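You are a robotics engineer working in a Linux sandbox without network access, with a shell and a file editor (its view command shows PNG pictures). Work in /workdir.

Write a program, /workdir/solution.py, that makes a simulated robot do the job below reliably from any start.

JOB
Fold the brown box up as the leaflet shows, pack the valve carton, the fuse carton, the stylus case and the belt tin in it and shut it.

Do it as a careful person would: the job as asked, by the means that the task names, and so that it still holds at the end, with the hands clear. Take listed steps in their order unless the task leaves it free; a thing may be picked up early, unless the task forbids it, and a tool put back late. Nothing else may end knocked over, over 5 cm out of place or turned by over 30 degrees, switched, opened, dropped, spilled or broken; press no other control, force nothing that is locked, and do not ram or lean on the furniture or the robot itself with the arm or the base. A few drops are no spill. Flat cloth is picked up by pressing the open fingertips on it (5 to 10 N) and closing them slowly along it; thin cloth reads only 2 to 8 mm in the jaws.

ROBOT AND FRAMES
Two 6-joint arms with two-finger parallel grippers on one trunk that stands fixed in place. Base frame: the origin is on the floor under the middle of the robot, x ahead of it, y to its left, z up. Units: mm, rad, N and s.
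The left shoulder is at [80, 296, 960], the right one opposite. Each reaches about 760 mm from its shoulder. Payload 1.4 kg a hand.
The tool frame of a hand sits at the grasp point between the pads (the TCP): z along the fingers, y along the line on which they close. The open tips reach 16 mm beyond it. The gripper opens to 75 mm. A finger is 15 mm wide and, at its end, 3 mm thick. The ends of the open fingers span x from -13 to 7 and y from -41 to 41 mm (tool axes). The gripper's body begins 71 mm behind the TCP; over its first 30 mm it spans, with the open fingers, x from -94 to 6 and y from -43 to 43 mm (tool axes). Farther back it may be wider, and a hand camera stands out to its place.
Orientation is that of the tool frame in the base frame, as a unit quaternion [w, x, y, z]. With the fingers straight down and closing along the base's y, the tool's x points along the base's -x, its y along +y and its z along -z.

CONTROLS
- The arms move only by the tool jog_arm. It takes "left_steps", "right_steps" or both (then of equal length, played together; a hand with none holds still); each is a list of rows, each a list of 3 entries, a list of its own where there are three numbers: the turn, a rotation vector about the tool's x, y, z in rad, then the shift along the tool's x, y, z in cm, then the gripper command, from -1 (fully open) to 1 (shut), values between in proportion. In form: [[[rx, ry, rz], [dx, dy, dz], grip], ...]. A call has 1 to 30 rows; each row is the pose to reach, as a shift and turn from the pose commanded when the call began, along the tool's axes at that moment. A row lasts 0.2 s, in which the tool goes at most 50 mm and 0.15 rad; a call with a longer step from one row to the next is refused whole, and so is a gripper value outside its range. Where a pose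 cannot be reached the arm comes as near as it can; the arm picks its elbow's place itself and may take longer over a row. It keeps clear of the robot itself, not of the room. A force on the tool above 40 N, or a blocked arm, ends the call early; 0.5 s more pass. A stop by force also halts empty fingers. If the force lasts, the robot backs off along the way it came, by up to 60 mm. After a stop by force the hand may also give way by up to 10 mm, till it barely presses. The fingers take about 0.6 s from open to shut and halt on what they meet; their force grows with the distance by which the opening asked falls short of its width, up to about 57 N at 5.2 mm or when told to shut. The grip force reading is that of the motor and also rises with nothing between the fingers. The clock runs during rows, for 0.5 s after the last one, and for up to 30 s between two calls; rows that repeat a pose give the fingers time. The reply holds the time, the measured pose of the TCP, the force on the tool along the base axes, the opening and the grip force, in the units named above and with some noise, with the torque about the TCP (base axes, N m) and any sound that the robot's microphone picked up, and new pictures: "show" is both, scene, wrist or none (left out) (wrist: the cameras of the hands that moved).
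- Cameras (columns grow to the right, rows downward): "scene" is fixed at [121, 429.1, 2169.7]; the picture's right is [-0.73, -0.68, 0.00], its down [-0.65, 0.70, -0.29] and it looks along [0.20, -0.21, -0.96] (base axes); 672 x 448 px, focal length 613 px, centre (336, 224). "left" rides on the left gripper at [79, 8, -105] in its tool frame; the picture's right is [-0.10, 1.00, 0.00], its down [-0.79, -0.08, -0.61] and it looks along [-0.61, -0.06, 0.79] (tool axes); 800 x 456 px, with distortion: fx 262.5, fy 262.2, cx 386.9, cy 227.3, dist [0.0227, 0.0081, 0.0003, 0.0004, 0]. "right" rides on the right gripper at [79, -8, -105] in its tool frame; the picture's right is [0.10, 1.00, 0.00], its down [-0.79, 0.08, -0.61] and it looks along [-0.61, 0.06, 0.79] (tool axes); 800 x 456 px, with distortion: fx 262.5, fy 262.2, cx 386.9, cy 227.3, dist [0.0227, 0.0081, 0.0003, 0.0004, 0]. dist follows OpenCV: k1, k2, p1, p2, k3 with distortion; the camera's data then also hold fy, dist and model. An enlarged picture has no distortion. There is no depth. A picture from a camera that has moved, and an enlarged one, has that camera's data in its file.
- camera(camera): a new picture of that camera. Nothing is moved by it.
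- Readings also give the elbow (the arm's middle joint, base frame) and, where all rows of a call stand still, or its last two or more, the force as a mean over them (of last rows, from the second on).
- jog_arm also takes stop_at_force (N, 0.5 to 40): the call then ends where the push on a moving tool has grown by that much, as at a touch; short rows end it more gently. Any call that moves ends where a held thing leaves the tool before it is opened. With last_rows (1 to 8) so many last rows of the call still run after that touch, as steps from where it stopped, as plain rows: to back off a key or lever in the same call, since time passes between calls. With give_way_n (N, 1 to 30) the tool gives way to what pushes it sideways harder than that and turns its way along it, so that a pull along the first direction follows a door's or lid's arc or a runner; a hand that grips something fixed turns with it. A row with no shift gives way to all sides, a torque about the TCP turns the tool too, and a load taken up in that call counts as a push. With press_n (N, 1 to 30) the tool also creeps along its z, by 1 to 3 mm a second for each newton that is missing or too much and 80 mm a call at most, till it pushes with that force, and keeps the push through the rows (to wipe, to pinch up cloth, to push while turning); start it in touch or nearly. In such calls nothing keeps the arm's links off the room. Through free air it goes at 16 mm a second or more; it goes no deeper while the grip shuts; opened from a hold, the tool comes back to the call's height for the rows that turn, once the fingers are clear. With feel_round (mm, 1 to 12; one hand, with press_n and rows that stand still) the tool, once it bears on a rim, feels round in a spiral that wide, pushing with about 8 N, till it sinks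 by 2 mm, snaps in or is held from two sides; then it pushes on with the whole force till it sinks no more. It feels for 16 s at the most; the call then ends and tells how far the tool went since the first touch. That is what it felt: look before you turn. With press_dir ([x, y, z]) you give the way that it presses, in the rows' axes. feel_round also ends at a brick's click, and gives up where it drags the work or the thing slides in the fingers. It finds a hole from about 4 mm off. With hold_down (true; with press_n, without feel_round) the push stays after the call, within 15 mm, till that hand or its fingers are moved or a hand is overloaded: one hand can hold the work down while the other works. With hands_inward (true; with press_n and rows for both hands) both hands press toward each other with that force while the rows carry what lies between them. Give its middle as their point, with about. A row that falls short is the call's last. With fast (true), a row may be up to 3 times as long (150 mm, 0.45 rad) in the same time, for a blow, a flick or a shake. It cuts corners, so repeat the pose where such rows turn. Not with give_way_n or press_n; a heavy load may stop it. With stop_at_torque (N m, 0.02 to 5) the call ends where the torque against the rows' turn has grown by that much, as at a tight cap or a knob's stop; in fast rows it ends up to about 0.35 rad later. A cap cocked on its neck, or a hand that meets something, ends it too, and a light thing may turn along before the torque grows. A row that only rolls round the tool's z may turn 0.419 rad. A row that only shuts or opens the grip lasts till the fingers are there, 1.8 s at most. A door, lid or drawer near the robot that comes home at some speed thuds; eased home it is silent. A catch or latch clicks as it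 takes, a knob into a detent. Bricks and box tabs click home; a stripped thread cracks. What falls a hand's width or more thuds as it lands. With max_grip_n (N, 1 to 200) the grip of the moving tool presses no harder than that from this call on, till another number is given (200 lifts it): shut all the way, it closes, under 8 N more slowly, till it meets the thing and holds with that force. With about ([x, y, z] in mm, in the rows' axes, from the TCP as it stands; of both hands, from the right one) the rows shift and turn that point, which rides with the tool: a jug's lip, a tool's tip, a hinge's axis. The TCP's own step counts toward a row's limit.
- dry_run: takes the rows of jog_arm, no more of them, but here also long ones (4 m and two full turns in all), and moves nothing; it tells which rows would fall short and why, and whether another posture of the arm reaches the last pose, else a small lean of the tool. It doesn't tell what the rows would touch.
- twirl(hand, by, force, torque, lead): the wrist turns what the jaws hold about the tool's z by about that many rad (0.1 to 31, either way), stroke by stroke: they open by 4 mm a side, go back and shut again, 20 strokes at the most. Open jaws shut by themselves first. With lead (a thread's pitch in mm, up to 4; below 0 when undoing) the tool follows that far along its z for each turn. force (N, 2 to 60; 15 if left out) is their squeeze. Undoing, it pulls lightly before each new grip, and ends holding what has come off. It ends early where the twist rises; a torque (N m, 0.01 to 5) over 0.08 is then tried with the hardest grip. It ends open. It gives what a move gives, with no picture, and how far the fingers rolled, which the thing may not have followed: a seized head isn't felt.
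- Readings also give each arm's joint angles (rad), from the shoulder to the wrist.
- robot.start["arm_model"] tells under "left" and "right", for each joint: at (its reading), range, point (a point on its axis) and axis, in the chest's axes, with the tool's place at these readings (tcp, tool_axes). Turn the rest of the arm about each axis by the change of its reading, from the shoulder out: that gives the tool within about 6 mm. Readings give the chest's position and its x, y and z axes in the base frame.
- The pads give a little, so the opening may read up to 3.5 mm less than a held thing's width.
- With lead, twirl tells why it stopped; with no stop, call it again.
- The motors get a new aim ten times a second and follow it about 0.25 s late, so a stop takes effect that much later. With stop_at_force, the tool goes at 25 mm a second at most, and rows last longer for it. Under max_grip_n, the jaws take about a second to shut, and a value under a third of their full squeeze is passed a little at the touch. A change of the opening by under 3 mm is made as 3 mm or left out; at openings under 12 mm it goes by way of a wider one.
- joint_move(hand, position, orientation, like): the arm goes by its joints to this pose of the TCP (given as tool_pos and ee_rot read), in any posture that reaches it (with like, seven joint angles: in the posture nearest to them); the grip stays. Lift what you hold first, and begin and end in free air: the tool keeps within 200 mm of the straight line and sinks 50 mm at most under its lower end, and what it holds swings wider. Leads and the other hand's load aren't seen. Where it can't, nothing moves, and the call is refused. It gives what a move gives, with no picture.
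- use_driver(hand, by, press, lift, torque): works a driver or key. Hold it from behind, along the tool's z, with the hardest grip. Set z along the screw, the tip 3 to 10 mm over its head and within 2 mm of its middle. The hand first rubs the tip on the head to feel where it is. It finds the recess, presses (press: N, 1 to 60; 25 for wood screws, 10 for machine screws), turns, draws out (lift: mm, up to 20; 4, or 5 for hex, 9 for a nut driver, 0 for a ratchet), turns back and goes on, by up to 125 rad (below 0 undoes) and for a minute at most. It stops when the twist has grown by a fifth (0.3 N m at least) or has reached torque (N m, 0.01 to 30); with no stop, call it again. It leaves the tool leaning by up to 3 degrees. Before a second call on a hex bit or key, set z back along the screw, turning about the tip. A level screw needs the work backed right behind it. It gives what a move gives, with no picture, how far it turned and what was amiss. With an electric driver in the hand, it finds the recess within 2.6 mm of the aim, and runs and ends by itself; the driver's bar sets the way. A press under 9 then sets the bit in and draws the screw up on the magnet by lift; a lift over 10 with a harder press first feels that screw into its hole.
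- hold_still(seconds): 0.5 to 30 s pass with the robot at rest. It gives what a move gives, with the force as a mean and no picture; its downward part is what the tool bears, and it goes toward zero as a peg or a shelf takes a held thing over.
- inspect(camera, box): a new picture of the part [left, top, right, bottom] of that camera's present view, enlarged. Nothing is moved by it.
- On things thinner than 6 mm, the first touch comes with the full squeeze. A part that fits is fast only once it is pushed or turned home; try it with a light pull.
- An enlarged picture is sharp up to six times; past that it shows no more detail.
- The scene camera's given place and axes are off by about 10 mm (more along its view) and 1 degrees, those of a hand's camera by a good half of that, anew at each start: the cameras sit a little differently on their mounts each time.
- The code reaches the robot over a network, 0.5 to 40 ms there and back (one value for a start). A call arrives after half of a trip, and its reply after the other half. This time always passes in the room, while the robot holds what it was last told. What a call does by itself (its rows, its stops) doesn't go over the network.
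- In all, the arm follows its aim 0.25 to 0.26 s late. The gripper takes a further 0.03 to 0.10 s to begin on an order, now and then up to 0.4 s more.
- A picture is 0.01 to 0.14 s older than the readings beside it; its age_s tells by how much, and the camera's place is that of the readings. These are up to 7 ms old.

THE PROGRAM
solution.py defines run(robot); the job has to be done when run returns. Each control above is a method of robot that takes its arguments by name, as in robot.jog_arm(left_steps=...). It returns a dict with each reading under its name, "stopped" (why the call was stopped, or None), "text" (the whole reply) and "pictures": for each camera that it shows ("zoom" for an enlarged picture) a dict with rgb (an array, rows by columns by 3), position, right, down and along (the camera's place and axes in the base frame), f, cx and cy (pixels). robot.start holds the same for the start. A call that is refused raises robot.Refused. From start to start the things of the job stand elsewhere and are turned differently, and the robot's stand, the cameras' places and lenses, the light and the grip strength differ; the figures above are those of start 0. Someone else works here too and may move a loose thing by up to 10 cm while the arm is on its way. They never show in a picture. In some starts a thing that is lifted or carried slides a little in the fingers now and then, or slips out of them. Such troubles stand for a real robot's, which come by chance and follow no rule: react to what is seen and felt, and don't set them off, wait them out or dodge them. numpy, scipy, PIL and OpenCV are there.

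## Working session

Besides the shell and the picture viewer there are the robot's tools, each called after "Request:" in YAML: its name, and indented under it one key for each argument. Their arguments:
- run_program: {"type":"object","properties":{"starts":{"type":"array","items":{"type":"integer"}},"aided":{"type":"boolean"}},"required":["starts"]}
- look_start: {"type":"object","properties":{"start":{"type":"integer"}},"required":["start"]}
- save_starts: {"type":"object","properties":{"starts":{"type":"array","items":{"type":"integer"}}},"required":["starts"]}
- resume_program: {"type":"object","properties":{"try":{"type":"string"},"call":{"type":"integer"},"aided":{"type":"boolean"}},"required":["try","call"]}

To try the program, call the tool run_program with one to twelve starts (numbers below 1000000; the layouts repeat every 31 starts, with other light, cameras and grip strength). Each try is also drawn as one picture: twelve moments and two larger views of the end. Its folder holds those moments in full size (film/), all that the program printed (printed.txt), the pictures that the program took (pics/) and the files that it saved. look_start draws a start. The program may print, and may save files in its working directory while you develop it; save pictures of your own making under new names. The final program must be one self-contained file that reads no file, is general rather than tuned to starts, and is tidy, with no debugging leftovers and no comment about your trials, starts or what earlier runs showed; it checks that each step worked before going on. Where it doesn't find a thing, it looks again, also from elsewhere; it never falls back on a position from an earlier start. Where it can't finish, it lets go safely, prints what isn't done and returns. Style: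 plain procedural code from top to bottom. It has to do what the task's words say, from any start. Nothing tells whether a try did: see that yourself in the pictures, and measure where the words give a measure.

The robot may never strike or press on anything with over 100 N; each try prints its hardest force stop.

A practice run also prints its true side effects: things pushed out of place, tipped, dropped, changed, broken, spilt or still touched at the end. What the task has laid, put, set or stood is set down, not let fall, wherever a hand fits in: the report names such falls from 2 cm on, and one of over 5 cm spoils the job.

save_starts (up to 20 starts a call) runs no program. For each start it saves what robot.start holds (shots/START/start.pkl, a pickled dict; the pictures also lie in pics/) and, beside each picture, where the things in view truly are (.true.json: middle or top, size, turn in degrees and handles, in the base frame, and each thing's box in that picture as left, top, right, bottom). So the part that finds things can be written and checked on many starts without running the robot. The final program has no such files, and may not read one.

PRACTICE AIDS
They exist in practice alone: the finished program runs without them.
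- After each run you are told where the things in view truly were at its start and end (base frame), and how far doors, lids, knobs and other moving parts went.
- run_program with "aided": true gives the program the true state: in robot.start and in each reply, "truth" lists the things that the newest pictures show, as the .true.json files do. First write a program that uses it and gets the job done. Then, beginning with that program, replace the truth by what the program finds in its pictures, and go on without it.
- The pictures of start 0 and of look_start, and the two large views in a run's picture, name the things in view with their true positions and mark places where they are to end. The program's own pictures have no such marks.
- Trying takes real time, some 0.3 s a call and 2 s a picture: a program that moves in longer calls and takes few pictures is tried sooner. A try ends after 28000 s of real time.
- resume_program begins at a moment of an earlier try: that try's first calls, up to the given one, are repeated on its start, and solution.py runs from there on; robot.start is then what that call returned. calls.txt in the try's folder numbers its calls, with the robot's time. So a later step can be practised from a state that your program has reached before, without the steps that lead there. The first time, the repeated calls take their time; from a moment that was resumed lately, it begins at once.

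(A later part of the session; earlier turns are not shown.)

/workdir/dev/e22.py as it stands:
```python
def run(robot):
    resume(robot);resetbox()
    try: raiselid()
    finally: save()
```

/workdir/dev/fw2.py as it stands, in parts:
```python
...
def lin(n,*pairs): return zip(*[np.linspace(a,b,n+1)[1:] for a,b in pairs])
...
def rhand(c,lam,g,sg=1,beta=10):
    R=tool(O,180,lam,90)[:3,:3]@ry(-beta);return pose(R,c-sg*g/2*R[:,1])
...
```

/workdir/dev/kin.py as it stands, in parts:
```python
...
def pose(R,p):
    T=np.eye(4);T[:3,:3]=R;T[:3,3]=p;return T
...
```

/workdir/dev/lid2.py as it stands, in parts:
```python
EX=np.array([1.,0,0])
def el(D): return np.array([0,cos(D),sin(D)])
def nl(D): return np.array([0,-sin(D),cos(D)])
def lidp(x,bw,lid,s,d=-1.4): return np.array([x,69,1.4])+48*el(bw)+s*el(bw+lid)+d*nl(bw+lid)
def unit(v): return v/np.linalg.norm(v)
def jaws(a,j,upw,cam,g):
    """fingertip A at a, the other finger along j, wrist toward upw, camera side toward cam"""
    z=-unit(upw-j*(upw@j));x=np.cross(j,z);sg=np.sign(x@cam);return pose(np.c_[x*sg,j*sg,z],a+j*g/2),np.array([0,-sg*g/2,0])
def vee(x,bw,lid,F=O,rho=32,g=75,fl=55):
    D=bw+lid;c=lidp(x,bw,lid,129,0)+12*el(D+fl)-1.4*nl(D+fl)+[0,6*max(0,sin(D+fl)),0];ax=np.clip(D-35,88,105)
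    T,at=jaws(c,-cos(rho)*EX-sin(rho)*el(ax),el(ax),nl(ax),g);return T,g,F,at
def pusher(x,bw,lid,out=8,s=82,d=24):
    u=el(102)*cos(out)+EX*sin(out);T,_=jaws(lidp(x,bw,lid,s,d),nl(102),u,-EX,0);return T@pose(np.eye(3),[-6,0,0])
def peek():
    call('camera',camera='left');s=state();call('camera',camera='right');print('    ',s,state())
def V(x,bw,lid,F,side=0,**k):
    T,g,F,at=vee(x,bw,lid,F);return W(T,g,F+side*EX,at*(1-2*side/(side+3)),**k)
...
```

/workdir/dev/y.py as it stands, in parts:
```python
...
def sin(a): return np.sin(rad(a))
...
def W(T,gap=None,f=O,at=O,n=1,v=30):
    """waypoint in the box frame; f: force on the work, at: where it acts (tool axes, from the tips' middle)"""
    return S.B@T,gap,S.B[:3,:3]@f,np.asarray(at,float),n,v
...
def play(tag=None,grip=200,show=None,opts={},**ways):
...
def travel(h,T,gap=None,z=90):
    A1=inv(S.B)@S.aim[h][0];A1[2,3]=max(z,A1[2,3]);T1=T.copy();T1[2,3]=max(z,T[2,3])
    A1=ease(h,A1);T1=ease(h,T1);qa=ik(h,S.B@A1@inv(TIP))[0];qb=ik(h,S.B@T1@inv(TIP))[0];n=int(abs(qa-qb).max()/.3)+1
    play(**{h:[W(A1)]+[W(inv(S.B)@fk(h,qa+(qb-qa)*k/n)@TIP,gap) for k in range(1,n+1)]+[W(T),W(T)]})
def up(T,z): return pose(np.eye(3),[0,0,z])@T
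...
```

View /workdir/pics/m.png

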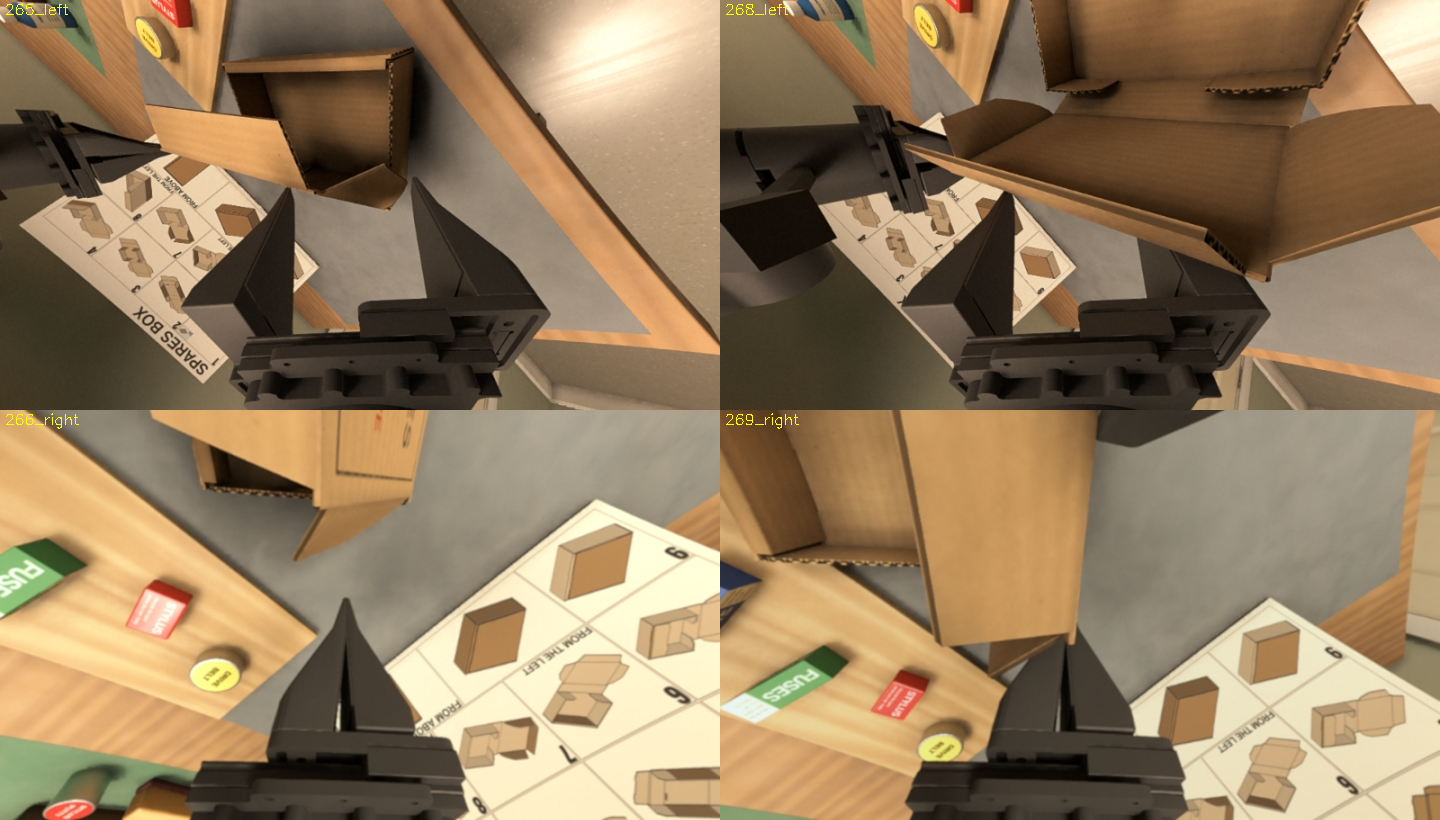

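```bash
cd /workdir && python3 - <<'EOF'
s=open('dev/lid2.py').read()
a=s.index('def vee');b=s.index('def pusher')
s=s[:a]+'''def vee(xa,xb,bw,lid,fl=56):
    D=bw+lid;a=lidp(xa,bw,lid,129,0)+20*el(D+fl)-1.4*nl(D+fl)+[0,6*max(0,sin(D+fl)),0];ax=np.clip(D-35,88,100)
    k=np.clip((D-50)/70,0,1);b=k*lidp(xb,bw,lid,95,24)+(1-k)*(a*[0,1,1]+[xb,15,-35]);g=min(75,np.linalg.norm(b-a))
    T,at=jaws(a,unit(b-a),el(ax),nl(ax),g);return T,g,at
'''+s[b:]
a=s.index('def V(')
s=s[:a]+'''def V(xa,xb,bw,lid,F,side=0,**k):
    T,g,at=vee(xa,xb,bw,lid);return W(T,g,F+side*EX,at*(1-2*side/(side+3)),**k)
def raiselid(b0=31,l0=16):
    T0=vee(-72,-135,b0,l0)[0];T0[1,3]+=18;travel('left',T0,75,z=200)
    T=rhand(np.array([62,-65.5,28]),0,0,beta=28);travel('right',up(T,45),36);play(right=[W(T,v=12),W(T),W(T,0),W(T,n=3)]);play('hold',right=[W(T,f=np.array([0,2,-15.]),n=6)])
    R=[V(-72,-135,a,b,F*nl(a+b+32)) for a,b,F in list(lin(12,(b0,90),(l0,28),(2.2,2.4)))]
    for k in (0,6):play('raise',left=R[k:k+6]);peek()
    play('lid',left=[V(-72,-135,90,b,2.4*nl(168)) for b in (31,33,33)]);peek()
    P=pusher(140,90,36);A=T@pose(np.eye(3),[0,0,-40]);A2=A.copy();A2[0,3]=140
    play('let go',left=[V(-72,-135,90,33,2.4*nl(175),n=3)],right=[W(T,n=5),W(T,24,n=3),W(A,v=15),W(A2,0),W(P),W(P)]);peek()
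    play('touch',left=[V(-72,xx,90,33,2.4*nl(175),F) for xx,F in lin(4,(-131,-108),(0,2))],right=[W(pusher(xx,90,36),0,-F*EX,[6,0,0]) for xx,F in lin(4,(132,108),(0,2))]);peek()
    play('squeeze',left=[V(xa,xx,90,33,2*nl(175),F) for xa,xx,F in list(lin(5,(-72,-52),(-108,-91),(2,7)))+[(-52,-91,7)]],
         right=[W(pusher(xx,90,36),0,-F*EX,[6,0,0]) for xx,F in list(lin(5,(108,91),(2,7)))+[(91,7)]]);peek()
    play('down',left=[V(-52,-91,90,b,2*nl(170),7) for b in (42,48,54,60,60)],right=[W(pusher(91,90,b),0,-7*EX+nl(150),[6,0,0]) for b in (42,48,54,60,60)]);peek()
    play('loose',left=[V(-52,-96,90,60,3*nl(175),0,n=3),V(-52,-110,90,60,3*nl(175),n=3)],right=[W(pusher(96,90,60),n=3),W(up(pusher(135,90,60),10),n=3)]);peek()
'''
open('dev/lid2.py','w').write(s)
EOF
./mk.sh dev/kin.py dev/y.py dev/ops2.py dev/fw2.py dev/lid2.py dev/resume.py dev/e22.py
```

```text
mock ok 12 calls 110 rows
```

Request:
resume_program:
  try: "054_start2"
  call: 197
  aided: true

```text
start 2: the program ran to its end; ended at 455 s after 28 calls; force stops 0; side effects: none; picture: runs/056_start2/film.png
truly, at the start (base frame, mm): brown box middle [432.0, 160.0, 741.0], turned 8.0 degrees; valve carton middle [302.0, -117.0, 762.0], turned -84.0 degrees; brown box inside top [432.0, 162.0, 743.0], turned 8.0 degrees; fuse carton middle [371.0, -142.0, 762.0], turned -99.0 degrees; stylus case middle [442.0, -107.0, 760.0], turned -78.0 degrees; belt tin middle [516.0, -137.0, 759.0], turned -90.0 degrees; brown box left side middle [313.0, 143.0, 741.0], turned to 0.0 degrees (shut 90.0, open 0.0); brown box left front ear middle [327.0, 49.0, 741.0], turned to -0.0 degrees (shut 90.0, open 0.0); brown box left back ear middle [300.0, 235.0, 741.0], turned to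 0.0 degrees (shut 90.0, open 0.0); brown box front wall middle [446.0, 68.0, 741.0], turned to -0.0 degrees (shut 90.0, open 0.0); brown box wall top middle [449.0, 40.0, 741.0], turned to -0.0 degrees (shut 90.0, open 0.0); brown box back wall middle [419.0, 252.0, 741.0], turned to -0.0 degrees (shut 90.0, open 0.0); brown box inner wall middle [453.0, 14.0, 741.0], turned to -0.0 degrees (shut 90.0, open 0.0); brown box left lid wing middle [298.0, 327.0, 741.0], turned to 0.0 degrees (shut 90.0, open 0.0); putty tin middle [520.0, -375.0, 757.0], turned -100.0 degrees; brown box lid middle [407.0, 339.0, 741.0], turned to -0.0 degrees (shut 90.0, open 0.0)
truly, at the end (base frame, mm): brown box middle [393.0, 125.0, 741.0], turned -44.0 degrees; valve carton middle [302.0, -117.0, 762.0], turned -84.0 degrees; brown box inside top [394.0, 126.0, 743.0], turned -44.0 degrees; fuse carton middle [371.0, -142.0, 762.0], turned -99.0 degrees; stylus case middle [442.0, -107.0, 760.0], turned -78.0 degrees; belt tin middle [516.0, -137.0, 759.0], turned -90.0 degrees; brown box left side middle [323.0, 192.0, 766.0], turned to 88.9 degrees (shut 90.0, open 0.0); brown box left front ear middle [298.0, 125.0, 766.0], turned to 89.6 degrees (shut 90.0, open 0.0); brown box right side middle [462.0, 57.0, 766.0], turned to 88.9 degrees (shut 90.0, open 0.0); brown box wall top middle [347.0, 77.0, 790.0], turned to 81.8 degrees (shut 90.0, open 0.0); brown box right front ear middle [395.0, 30.0, 766.0], turned to 89.6 degrees (shut 90.0, open 0.0); brown box inner wall middle [349.0, 80.0, 767.0], turned to 97.2 degrees (shut 90.0, open 0.0); brown box front wall middle [344.0, 75.0, 766.0], turned to 89.5 degrees (shut 90.0, open 0.0); brown box left back ear middle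 [390.0, 223.0, 766.0], turned to 83.3 degrees (shut 90.0, open 0.0); brown box right back ear middle [491.0, 125.0, 766.0], turned to 83.3 degrees (shut 90.0, open 0.0); brown box right lid wing middle [569.0, 155.0, 826.0], turned to 43.2 degrees (shut 90.0, open 0.0)
truly, parts that move: brown box left side turns from 90 (shut) to 0 (open) degrees: 0 at the start, 0 to 88.9 on the way, 88.9 at the end; brown box left front ear turns from 90 (shut) to 0 (open) degrees: -0 at the start, -0 to 89.8 on the way, 89.6 at the end; brown box left back ear turns from 90 (shut) to 0 (open) degrees: 0 at the start, 0 to 87.8 on the way, 83.3 at the end; brown box front wall turns from 90 (shut) to 0 (open) degrees: -0 at the start, -0 to 90.2 on the way, 89.5 at the end; brown box wall top turns from 90 (shut) to 0 (open) degrees: -0 at the start, -0 to 82 on the way, 81.8 at the end; brown box back wall turns from 90 (shut) to 0 (open) degrees: -0 at the start, -0 to 60.1 on the way, 32.2 at the end; brown box inner wall turns from 90 (shut) to 0 (open) degrees: -0 at the start, -0 to 99 on the way, 97.2 at the end; brown box left lid wing turns from 90 (shut) to 0 (open) degrees: 0 at the start, 0 to 42.9 on the way, 42.8 at the end
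#201 hold R d[-2.2 -4.4 -7.1] F[ 0  0 14] g8.9/50  RS89 LF90 RB83 FW90 WT82 IW99 BW32 LID16 LW42 FL55 box394,126,741,y-45,t0
#202 raise L d[-0.1 -8.  -1.3] F[2 6 0] g75.1/0  LB87 RB87 LID27
      
#205 raise L d[ 1.2  1.5 -4.9] F[1 3 1] g75.1/0  LS89 LID35 FL77
      
#208 lid L d[-6.6 -1.2 -7.4] F[-1  0  0] g75.1/0 
      
#211 let go L d[-6.2 -0.7 -7.1] F[-1  0 -1] g75.1/0 R d[-0.  -2.9 -1.4] F[2 4 0] g0.0/38  LB83 RB83 RW43
      
#214 touch L d[-0.7  2.1 -4.3] F[ 0 -2 -1] g59.6/0 R d[-11.4  -2.5  -2.2] F[ 2  6 -1] g0.0/37  RF90
      
#217 squeeze L d[14.4  6.1  5.9] F[0 0 0] g59.6/0 R d[-43.5  -3.9   3. ] F[-2 -5 -1] g0.0/37 
      
#220 down L d[25.4  5.7 12.2] F[-1  0  0] g59.6/0 R d[-41.8 -11.   -3.7] F[ 1  3 -1] g0.0/37 
      
#223 loose L d[-10.3  -1.5  -8.7] F[0 1 0] g74.7/0 R d[-0.6 -1.1  0.5] F[2 6 1] g0.0/37
```

```bash
cd /workdir && python3 - <<'EOF'
s=open('dev/lid2.py').read()
s=s.replace("+20*el(D+fl)-","+np.interp(D,[50,105,123],[0,5,18])*el(D+fl)-")
s=s.replace("F*nl(a+b+32)) for a,b,F in list(lin(12,(b0,90),(l0,28),(2.2,2.4)))","F*nl(a+b+20)) for a,b,F in list(lin(12,(b0,90),(l0,26),(2.4,2.6)))").replace("2.4*nl(168)) for b in (31,33,33)","2.6*nl(160)) for b in (29,32,33,33)")
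open('dev/lid2.py','w').write(s)
EOF
./mk.sh dev/kin.py dev/y.py dev/ops2.py dev/fw2.py dev/lid2.py dev/resume.py dev/e22.py
```

```text
mock ok 12 calls 112 rows
```

Request:
resume_program:
  try: "054_start2"
  call: 197
  aided: true

```text
start 2: the program ran to its end; ended at 455 s after 28 calls; force stops 0; side effects: spares box front is still touched; spares box inner is still touched; picture: runs/057_start2/film.png
truly, at the start (base frame, mm): brown box middle [432.0, 160.0, 741.0], turned 8.0 degrees; valve carton middle [302.0, -117.0, 762.0], turned -84.0 degrees; brown box inside top [432.0, 162.0, 743.0], turned 8.0 degrees; fuse carton middle [371.0, -142.0, 762.0], turned -99.0 degrees; stylus case middle [442.0, -107.0, 760.0], turned -78.0 degrees; belt tin middle [516.0, -137.0, 759.0], turned -90.0 degrees; brown box left side middle [313.0, 143.0, 741.0], turned to 0.0 degrees (shut 90.0, open 0.0); brown box left front ear middle [327.0, 49.0, 741.0], turned to -0.0 degrees (shut 90.0, open 0.0); brown box left back ear middle [300.0, 235.0, 741.0], turned to 0.0 degrees (shut 90.0, open 0.0); brown box front wall middle [446.0, 68.0, 741.0], turned to -0.0 degrees (shut 90.0, open 0.0); brown box wall top middle [449.0, 40.0, 741.0], turned to -0.0 degrees (shut 90.0, open 0.0); brown box back wall middle [419.0, 252.0, 741.0], turned to -0.0 degrees (shut 90.0, open 0.0); brown box inner wall middle [453.0, 14.0, 741.0], turned to -0.0 degrees (shut 90.0, open 0.0); brown box left lid wing middle [298.0, 327.0, 741.0], turned to 0.0 degrees (shut 90.0, open 0.0); putty tin middle [520.0, -375.0, 757.0], turned -100.0 degrees; brown box lid middle [407.0, 339.0, 741.0], turned to -0.0 degrees (shut 90.0, open 0.0)
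truly, at the end (base frame, mm): brown box middle [507.0, 88.0, 810.0], turned -37.0 degrees; valve carton middle [302.0, -117.0, 762.0], turned -84.0 degrees; brown box inside top [509.0, 89.0, 811.0], turned -37.0 degrees; fuse carton middle [371.0, -142.0, 762.0], turned -99.0 degrees; stylus case middle [442.0, -107.0, 760.0], turned -78.0 degrees; belt tin middle [516.0, -137.0, 759.0], turned -90.0 degrees; brown box wall top middle [474.0, 19.0, 838.0], turned to 82.2 degrees (shut 90.0, open 0.0); brown box inner wall middle [471.0, 32.0, 819.0], turned to 98.2 degrees (shut 90.0, open 0.0); brown box front wall middle [466.0, 28.0, 817.0], turned to 89.6 degrees (shut 90.0, open 0.0); brown box right side middle [581.0, 25.0, 784.0], turned to 88.9 degrees (shut 90.0, open 0.0); brown box left side middle [446.0, 128.0, 876.0], turned to 91.6 degrees (shut 90.0, open 0.0); brown box right back ear middle [609.0, 89.0, 811.0], turned to 83.1 degrees (shut 90.0, open 0.0); brown box left back ear middle [510.0, 162.0, 876.0], turned to 87.6 degrees (shut 90.0, open 0.0); brown box back wall middle [571.0, 146.0, 838.0], turned to 31.3 degrees (shut 90.0, open 0.0); order board middle [416.0, -127.0, 745.0], turned -90.0 degrees; brown box lid middle [625.0, 158.0, 905.0], turned to 22.9 degrees (shut 90.0, open 0.0)
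truly, parts that move: brown box left side turns from 90 (shut) to 0 (open) degrees: 0 at the start, 0 to 91.6 on the way, 91.6 at the end; brown box left front ear turns from 90 (shut) to 0 (open) degrees: -0 at the start, -0 to 89.8 on the way, 89.6 at the end; brown box left back ear turns from 90 (shut) to 0 (open) degrees: 0 at the start, 0 to 87.6 on the way, 87.6 at the end; brown box front wall turns from 90 (shut) to 0 (open) degrees: -0 at the start, -0 to 90.2 on the way, 89.6 at the end; brown box wall top turns from 90 (shut) to 0 (open) degrees: -0 at the start, -0 to 82.2 on the way, 82.2 at the end; brown box back wall turns from 90 (shut) to 0 (open) degrees: -0 at the start, -0 to 61.6 on the way, 31.3 at the end; brown box inner wall turns from 90 (shut) to 0 (open) degrees: -0 at the start, -0 to 99 on the way, 98.2 at the end; brown box left lid wing turns from 90 (shut) to 0 (open) degrees: 0 at the start, 0 to 42.5 on the way, 42.5 at the end
#201 hold R d[-2.5 -3.  -5.2] F[ 1 -6 15] g8.9/50  LS89 RS89 LF90 RB83 FW90 WT82 IW99 LID16 LW42 FL55 box395,127,742,y-44,t1
#202 raise L d[-0.1 -8.5 -1.4] F[3 5 0] g71.0/0  LB87 RB87 LID26
      
#205 raise L d[ 3.8 30.8 -4.1] F[-1 10  3] g73.6/0  LID52 FL-31 box392,126,742,y-43,t0
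      
#208 lid L d[ 4.7 48.5  3.5] F[-9 11  5] g73.6/0  RW43
      
#211 let go L d[ 1.  10.4 -1. ] F[0 1 2] g74.0/0 R d[ 0.5 -5.1 -3. ] F[2 5 1] g8.9/50  LB83 RB83 BW31 LID23 box523,96,835,y-38,t32
      
#214 touch L d[ 0.7  3.  -4. ] F[ 0 -2  0] g58.5/0 R d[-12.1  -6.   -9.2] F[ 0  1 -2] g8.9/50  box489,123,824,y-38,t34
      
#217 squeeze L d[11.3  6.   5.3] F[-2 -1  0] g61.4/0 R d[-38.5  -6.2  -0.6] F[2 4 0] g8.9/49  box455,155,835,y-34,t37
      
#220 down L d[27.1  7.9 26. ] F[-5  2  7] g61.4/0 R d[-30.1 -12.7   3. ] F[3 1 3] g8.9/51  LS92 LB88 box441,135,807,y-30,t35
      
#223 loose L d[-11.8  -2.9  -9. ] F[ 1  1 -1] g73.6/0 R d[ 0.3 -4.1 -2.2] F[ -4 -10  -2] g8.9/50  box507,88,810,y-37,t31
```

```bash
cd /workdir && ls && ls dev && wc -l dev/*.py && cat dev/kin.py dev/y.py
```

```text
__pycache__
dev
fit0.py
geo.py
mk.sh
pics
rect0.py
runs
shots
solution.py
start0
tools_truth.py
base.py
cal.pkl
cal1.py
cal2.py
cal_s2.py
crop.py
e1.py
e10.py
e11.py
e12.py
e13.py
e14.py
e15.py
e16.py
e17.py
e18.py
e19.py
e2.py
e20.py
e21.py
e22.py
e3.py
e4.py
e5.py
e6.py
e7.py
e8.py
e9.py
exp.py
flap.py
flatfit.py
fw.py
fw2.py
grip_shape.py
kin.py
kin0.py
lid.py
lid2.py
mock.py
mont.py
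ops.py
ops2.py
pin.py
reach.py
rect.py
res.py
resume.py
stiff.py
x.py
y.py
   82 dev/base.py
   21 dev/cal1.py
   25 dev/cal2.py
    3 dev/cal_s2.py
    8 dev/crop.py
   16 dev/e1.py
   16 dev/e10.py
   15 dev/e11.py
   12 dev/e12.py
   15 dev/e13.py
    5 dev/e14.py
   16 dev/e15.py
   10 dev/e16.py
    4 dev/e17.py
   18 dev/e18.py
    9 dev/e19.py
   11 dev/e2.py
   14 dev/e20.py
   26 dev/e21.py
    4 dev/e22.py
   19 dev/e3.py
   21 dev/e4.py
    7 dev/e5.py
   32 dev/e6.py
    9 dev/e7.py
    8 dev/e8.py
   13 dev/e9.py
   38 dev/exp.py
   37 dev/flap.py
   57 dev/flatfit.py
   34 dev/fw.py
   43 dev/fw2.py
   17 dev/grip_shape.py
   41 dev/kin.py
   34 dev/kin0.py
   25 dev/lid.py
   31 dev/lid2.py
   23 dev/mock.py
    8 dev/mont.py
   71 dev/ops.py
   70 dev/ops2.py
   48 dev/pin.py
   17 dev/reach.py
   12 dev/rect.py
    4 dev/res.py
    4 dev/resume.py
   20 dev/stiff.py
   82 dev/x.py
   94 dev/y.py
 1249 total
import numpy as np, pickle, time, cv2
from scipy.spatial.transform import Rotation as Rot
np.set_printoptions(precision=1,suppress=True,linewidth=200)
HANDS=('left','right');SIDE={'left':1,'right':-1}
def pose(R,p):
    T=np.eye(4);T[:3,:3]=R;T[:3,3]=p;return T
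def inv(T): return pose(T[:3,:3].T,-T[:3,:3].T@T[:3,3])
def ap(T,P): return np.asarray(P,float)@T[:3,:3].T+T[:3,3]
def rotv(v): return cv2.Rodrigues(np.asarray(v,float))[0]
def logr(R): return Rot.from_matrix(R).as_rotvec()
def Rx(a): c,s=np.cos(a),np.sin(a);return np.array([[1,0,0],[0,c,-s],[0,s,c]])
def Ry(a): c,s=np.cos(a),np.sin(a);return np.array([[c,0,s],[0,1,0],[-s,0,c]])
def Rz(a): c,s=np.cos(a),np.sin(a);return np.array([[c,-s,0],[s,c,0],[0,0,1]])
rad=np.radians;deg=np.degrees
def rz(d): return Rz(rad(d))
def ry(d): return Ry(rad(d))
def rx(d): return Rx(rad(d))
DOWN=np.diag([-1.,1,-1]);J=[0,1,3,4,5,6]
LO=np.array([-2.583,-1.536,.035,-1.536,.035,-2.059]);HI=np.array([3.019,2.059,3.054,1.536,3.107,2.059])
UP,FORE,BEND,LINK,HAND=263.9,252.2,.240,74.6,np.array([43.9,0,166.0])
TIP=pose(np.eye(3),[0,0,16])
def chain(h,q):
    s=SIDE[h];A=Rz(-s*q[0]);P0=np.array([60,300*s,960.4]);P1=P0+20*A[:,0]
    P2=P1+UP*(A@Ry(q[1]))[:,2];P3=P2+FORE*(A@Ry(q[1]+q[2]-BEND))[:,2]
    B=A@Ry(q[1]+q[2]+q[3]);P4=P3+LINK*B[:,2];R=B@Rx(-s*(q[4]-np.pi/2))@Rz(-s*q[5])
    return pose(R,P4+R@HAND),np.array([P0,P1,P2,P3,P4,P4]),np.array([[0,0,-s],A[:,1],A[:,1],A[:,1],-s*B[:,0],-s*R[:,2]])
def fk(h,q): return chain(h,q)[0]
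def jac(h,q,p):
    _,pt,ax=chain(h,q);return np.r_[np.cross(ax,p-pt).T,ax.T]
def ik(h,T):
    """joint angles and the margin (rad) to the nearest limit; negative: out of reach"""
    s=SIDE[h];R=T[:3,:3];W=T[:3,3]-R@HAND-[60,300*s,960.4];az=np.arctan2(W[1],W[0]);A=Rz(az);z=A.T@R[:,2]
    pitch=np.arctan2(z[0],z[2])%(2*np.pi);tilt=-np.arcsin(np.clip(z[1],-1,1));X=(A@Ry(pitch)@Rx(tilt)).T@R[:,0]
    r=np.hypot(W[0],W[1])-20-LINK*np.sin(pitch);u=W[2]-LINK*np.cos(pitch)
    c=(r*r+u*u-UP**2-FORE**2)/(2*UP*FORE);e=np.arccos(np.clip(c,-1,1))
    q1=np.arctan2(r,u)-np.arctan2(FORE*np.sin(e),UP+FORE*np.cos(e));q2=e+BEND
    q=np.array([-s*az,q1,q2,pitch-q1-q2,np.pi/2-s*tilt,-s*np.arctan2(X[1],X[0])])
    return q,min((q-LO).min(),(HI-q).min(),(1-c)*2-.06)
def tool(p,cam,lean=0,toward=0):
    """fingertip pose; cam: azimuth of the camera side; the hand leans by lean degrees toward that azimuth"""
    a=rad(toward);return pose(rotv(rad(lean)*np.array([-np.sin(a),np.cos(a),0]))@rz(cam-180)@DOWN,p)
class S: pass
KP=np.array([80,80,80,18,11,11.]);FRIC=rad([.15,.42,.42,.42,.3,.22]);Z=np.array([0,0,1.]);O=np.zeros(3)
def azv(a): return np.array([np.cos(rad(a)),np.sin(rad(a)),0])
def sin(a): return np.sin(rad(a))
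def cos(a): return np.cos(rad(a))
def measured(r,h):
    w,x,y,z=r[h+'_ee_rot'];return pose(Rot.from_quat([x,y,z,w]).as_matrix(),r[h+'_tool_pos'])
def qnow(h): return np.array(S.last[h+'_joint angles'])[J]
def tipw(h): return fk(h,qnow(h)+S.dq[h])@TIP
def tipnow(h): return inv(S.B)@tipw(h)
def begin(robot):
    S.robot=robot;S.last=robot.start;S.log=[];S.n0=0;S.truth={};note(robot.start);S.scene=robot.start['pictures'].get('scene')
    S.dq={'left':rad([-1.38,1.05,-1.35,2.24,-1.02,2.19]),'right':rad([0.86,-0.22,1.08,-1.14,1.19,3.48])}
    S.B=pose(rz(8.6),[431,161.9,740]);S.cmd={h:measured(robot.start,h) for h in HANDS}
    S.aim={h:(tipw(h),75.,O,O) for h in HANDS};S.q={h:qnow(h)+S.dq[h] for h in HANDS};S.lag={h:np.zeros(6) for h in HANDS};snap()
KEEP=('B','cmd','aim','q','lag','scene','truth')
def snap(): S.log.append(pickle.loads(pickle.dumps({k:getattr(S,k) for k in KEEP}|{'r':S.last})))
def save(): pickle.dump(S.log,open('log.pkl','wb'))
def note(r):
    for t in r.get('truth',[]): S.truth[t['name']]=t
def call(name,**k):
    r=getattr(S.robot,name)(**k);note(r)
    if 'left_tool_pos' in r:S.last=r
    if r.get('stopped'):print('  stopped:',r['stopped'])
    for kk in r:
        if 'out of reach' in kk or 'sound' in kk or 'heard' in kk: print('  ',kk,r[kk])
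    snap();return r
def between(A,B,s): return pose(A[:3,:3]@rotv(s*logr(A[:3,:3].T@B[:3,:3])),A[:3,3]+s*(B[:3,3]-A[:3,3]))
def nsteps(A,B,v,w=.12): return max(1,int(np.ceil(max(np.linalg.norm(B[:3,3]-A[:3,3])/v,np.linalg.norm(logr(A[:3,:3].T@B[:3,:3]))/w))))
def W(T,gap=None,f=O,at=O,n=1,v=30):
    """waypoint in the box frame; f: force on the work, at: where it acts (tool axes, from the tips' middle)"""
    return S.B@T,gap,S.B[:3,:3]@f,np.asarray(at,float),n,v
def command(h,T,f,at):
    q,e=ik(h,T@inv(TIP))
    if e<-.03:raise RuntimeError(f'ik short {h} {e:.2f} {T[:3,3]} {deg(q)}')
    S.lag[h]=np.clip(S.lag[h]+(q-S.q[h])*FRIC/rad(.15),-FRIC,FRIC);S.q[h]=q
    return fk(h,q-S.dq[h]+S.lag[h]+jac(h,q,ap(T,at))[:3].T@f/1000/KP)
def rowsof(h,ways):
    rows=[];C=S.cmd[h]
    for T,g,f,at,n,v in ways:
        T0,g0,f0,at0=S.aim[h];g=g0 if g is None else g;n=max(n,nsteps(T0,T,v))
        for s in np.arange(1,n+1)/n:
            D=command(h,between(T0,T,s),f0+s*(f-f0),at0+s*(at-at0));m=nsteps(C,D,45,.14)
            rows+=[(between(C,D,(k+1)/m),g0+s*(g-g0)) for k in range(m)];C=D
        S.aim[h]=(T,g,f,at)
    return rows
def play(tag=None,grip=200,show=None,opts={},**ways):
    rows={h:rowsof(h,w) for h,w in ways.items()};n=max(len(r) for r in rows.values())
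    for h in rows: rows[h]+=rows[h][-1:]*(n-len(rows[h]))
    for a in range(0,n,30):
        k=dict(opts,max_grip_n=grip)
        for h in rows:
            I=inv(S.cmd[h]);k[h+'_steps']=[[logr((I@T)[:3,:3]).tolist(),((I@T)[:3,3]/10).tolist(),float(np.clip(1-2*g/75,-1,1))] for T,g in rows[h][a:a+30]]
            S.cmd[h]=rows[h][a:a+30][-1][0]
        if show and a+30>=n:k['show']=show
        r=call('jog_arm',**k)
        if any('out of reach' in kk for kk in r):raise RuntimeError('short')
        if r['stopped']:
            for h in HANDS:S.cmd[h]=measured(r,h);S.aim[h]=(tipw(h),S.aim[h][1],O,O)
            S.log.pop();snap();break
    if tag is not None:
        print(f"#{len(S.log)-1+S.n0}",tag,' '.join(f"{h[0].upper()} d{S.B[:3,:3].T@(tipw(h)-S.aim[h][0])[:3,3]} F{np.round(S.B[:3,:3].T@r[h+'_contact_force']).astype(int)} g{r[h+'_finger_gap']}/{r[h+'_gripper_force']:.0f}" for h in rows),state())
    return r
SH={'left side':'LS','right side':'RS','left front ear':'LF','left back ear':'LB','right front ear':'RF','right back ear':'RB','front wall':'FW','wall top':'WT','inner wall':'IW','back wall':'BW','lid':'LID','left lid wing':'LW','right lid wing':'RW','lid flap':'FL'}
def ang(k):
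    n=[a for a,b in SH.items() if b==k][0];v=S.truth.get('brown box '+n);return v['now'] if v else 0
SEEN={}
def state():
    T={t['name']:t for t in S.last.get('truth',[])};seen=SEEN;s=''
    for k,v in SH.items():
        if 'brown box '+k in T and abs(T['brown box '+k]['now']-seen.get(v,0))>1.5:seen[v]=T['brown box '+k]['now'];s+=f" {v}{seen[v]:.0f}"
    b=T.get('brown box')
    if b:
        c=np.r_[b['centre'],b['yaw'],b['tilt']]
        if abs(c-seen.get('box',0)).max()>1.5:seen['box']=c;s+=f" box{c[0]:.0f},{c[1]:.0f},{c[2]:.0f},y{c[3]:.0f},t{c[4]:.0f}"
    return s
def zoomat(P,half,cam='scene'):
    p=S.scene;d=(S.B@np.r_[P,1])[:3]-p['position'];z=d@p['along'];u=d@p['right']/z*p['f']+p['cx'];v=d@p['down']/z*p['f']+p['cy'];s=half/z*p['f']
    H,Wd=p['rgb'].shape[:2];w=s*1.5;u=np.clip(u,w,Wd-w);v=np.clip(v,s,H-s)
    return call('inspect',camera=cam,box=[int(u-w),int(v-s),int(u+w),int(v+s)])
def resetbox():
    b=S.truth['brown box'];c=np.array(b['centre'][:2]);S.B=pose(rz(b['yaw']),[c[0],c[1],740])@pose(np.eye(3),[0,1.9,0])
def Bp(x,y,yaw): return pose(rz(yaw),[x,y,740])
def travel(h,T,gap=None,z=90):
    A1=inv(S.B)@S.aim[h][0];A1[2,3]=max(z,A1[2,3]);T1=T.copy();T1[2,3]=max(z,T[2,3])
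    A1=ease(h,A1);T1=ease(h,T1);qa=ik(h,S.B@A1@inv(TIP))[0];qb=ik(h,S.B@T1@inv(TIP))[0];n=int(abs(qa-qb).max()/.3)+1
    play(**{h:[W(A1)]+[W(inv(S.B)@fk(h,qa+(qb-qa)*k/n)@TIP,gap) for k in range(1,n+1)]+[W(T),W(T)]})
def up(T,z): return pose(np.eye(3),[0,0,z])@T
def ease(h,T):
    Tw=S.B@T;t=np.cross(Z,Tw[:3,3]-[60,300*SIDE[h],0]);t/=np.linalg.norm(t)
    for a in (0,-5,5,-10,10,-15,15,-20,20,-30,30,-40,-50):
        U=pose(rotv(t*rad(a))@Tw[:3,:3],Tw[:3,3])
        if ik(h,U@inv(TIP))[1]>.05:return inv(S.B)@U
    return T
```

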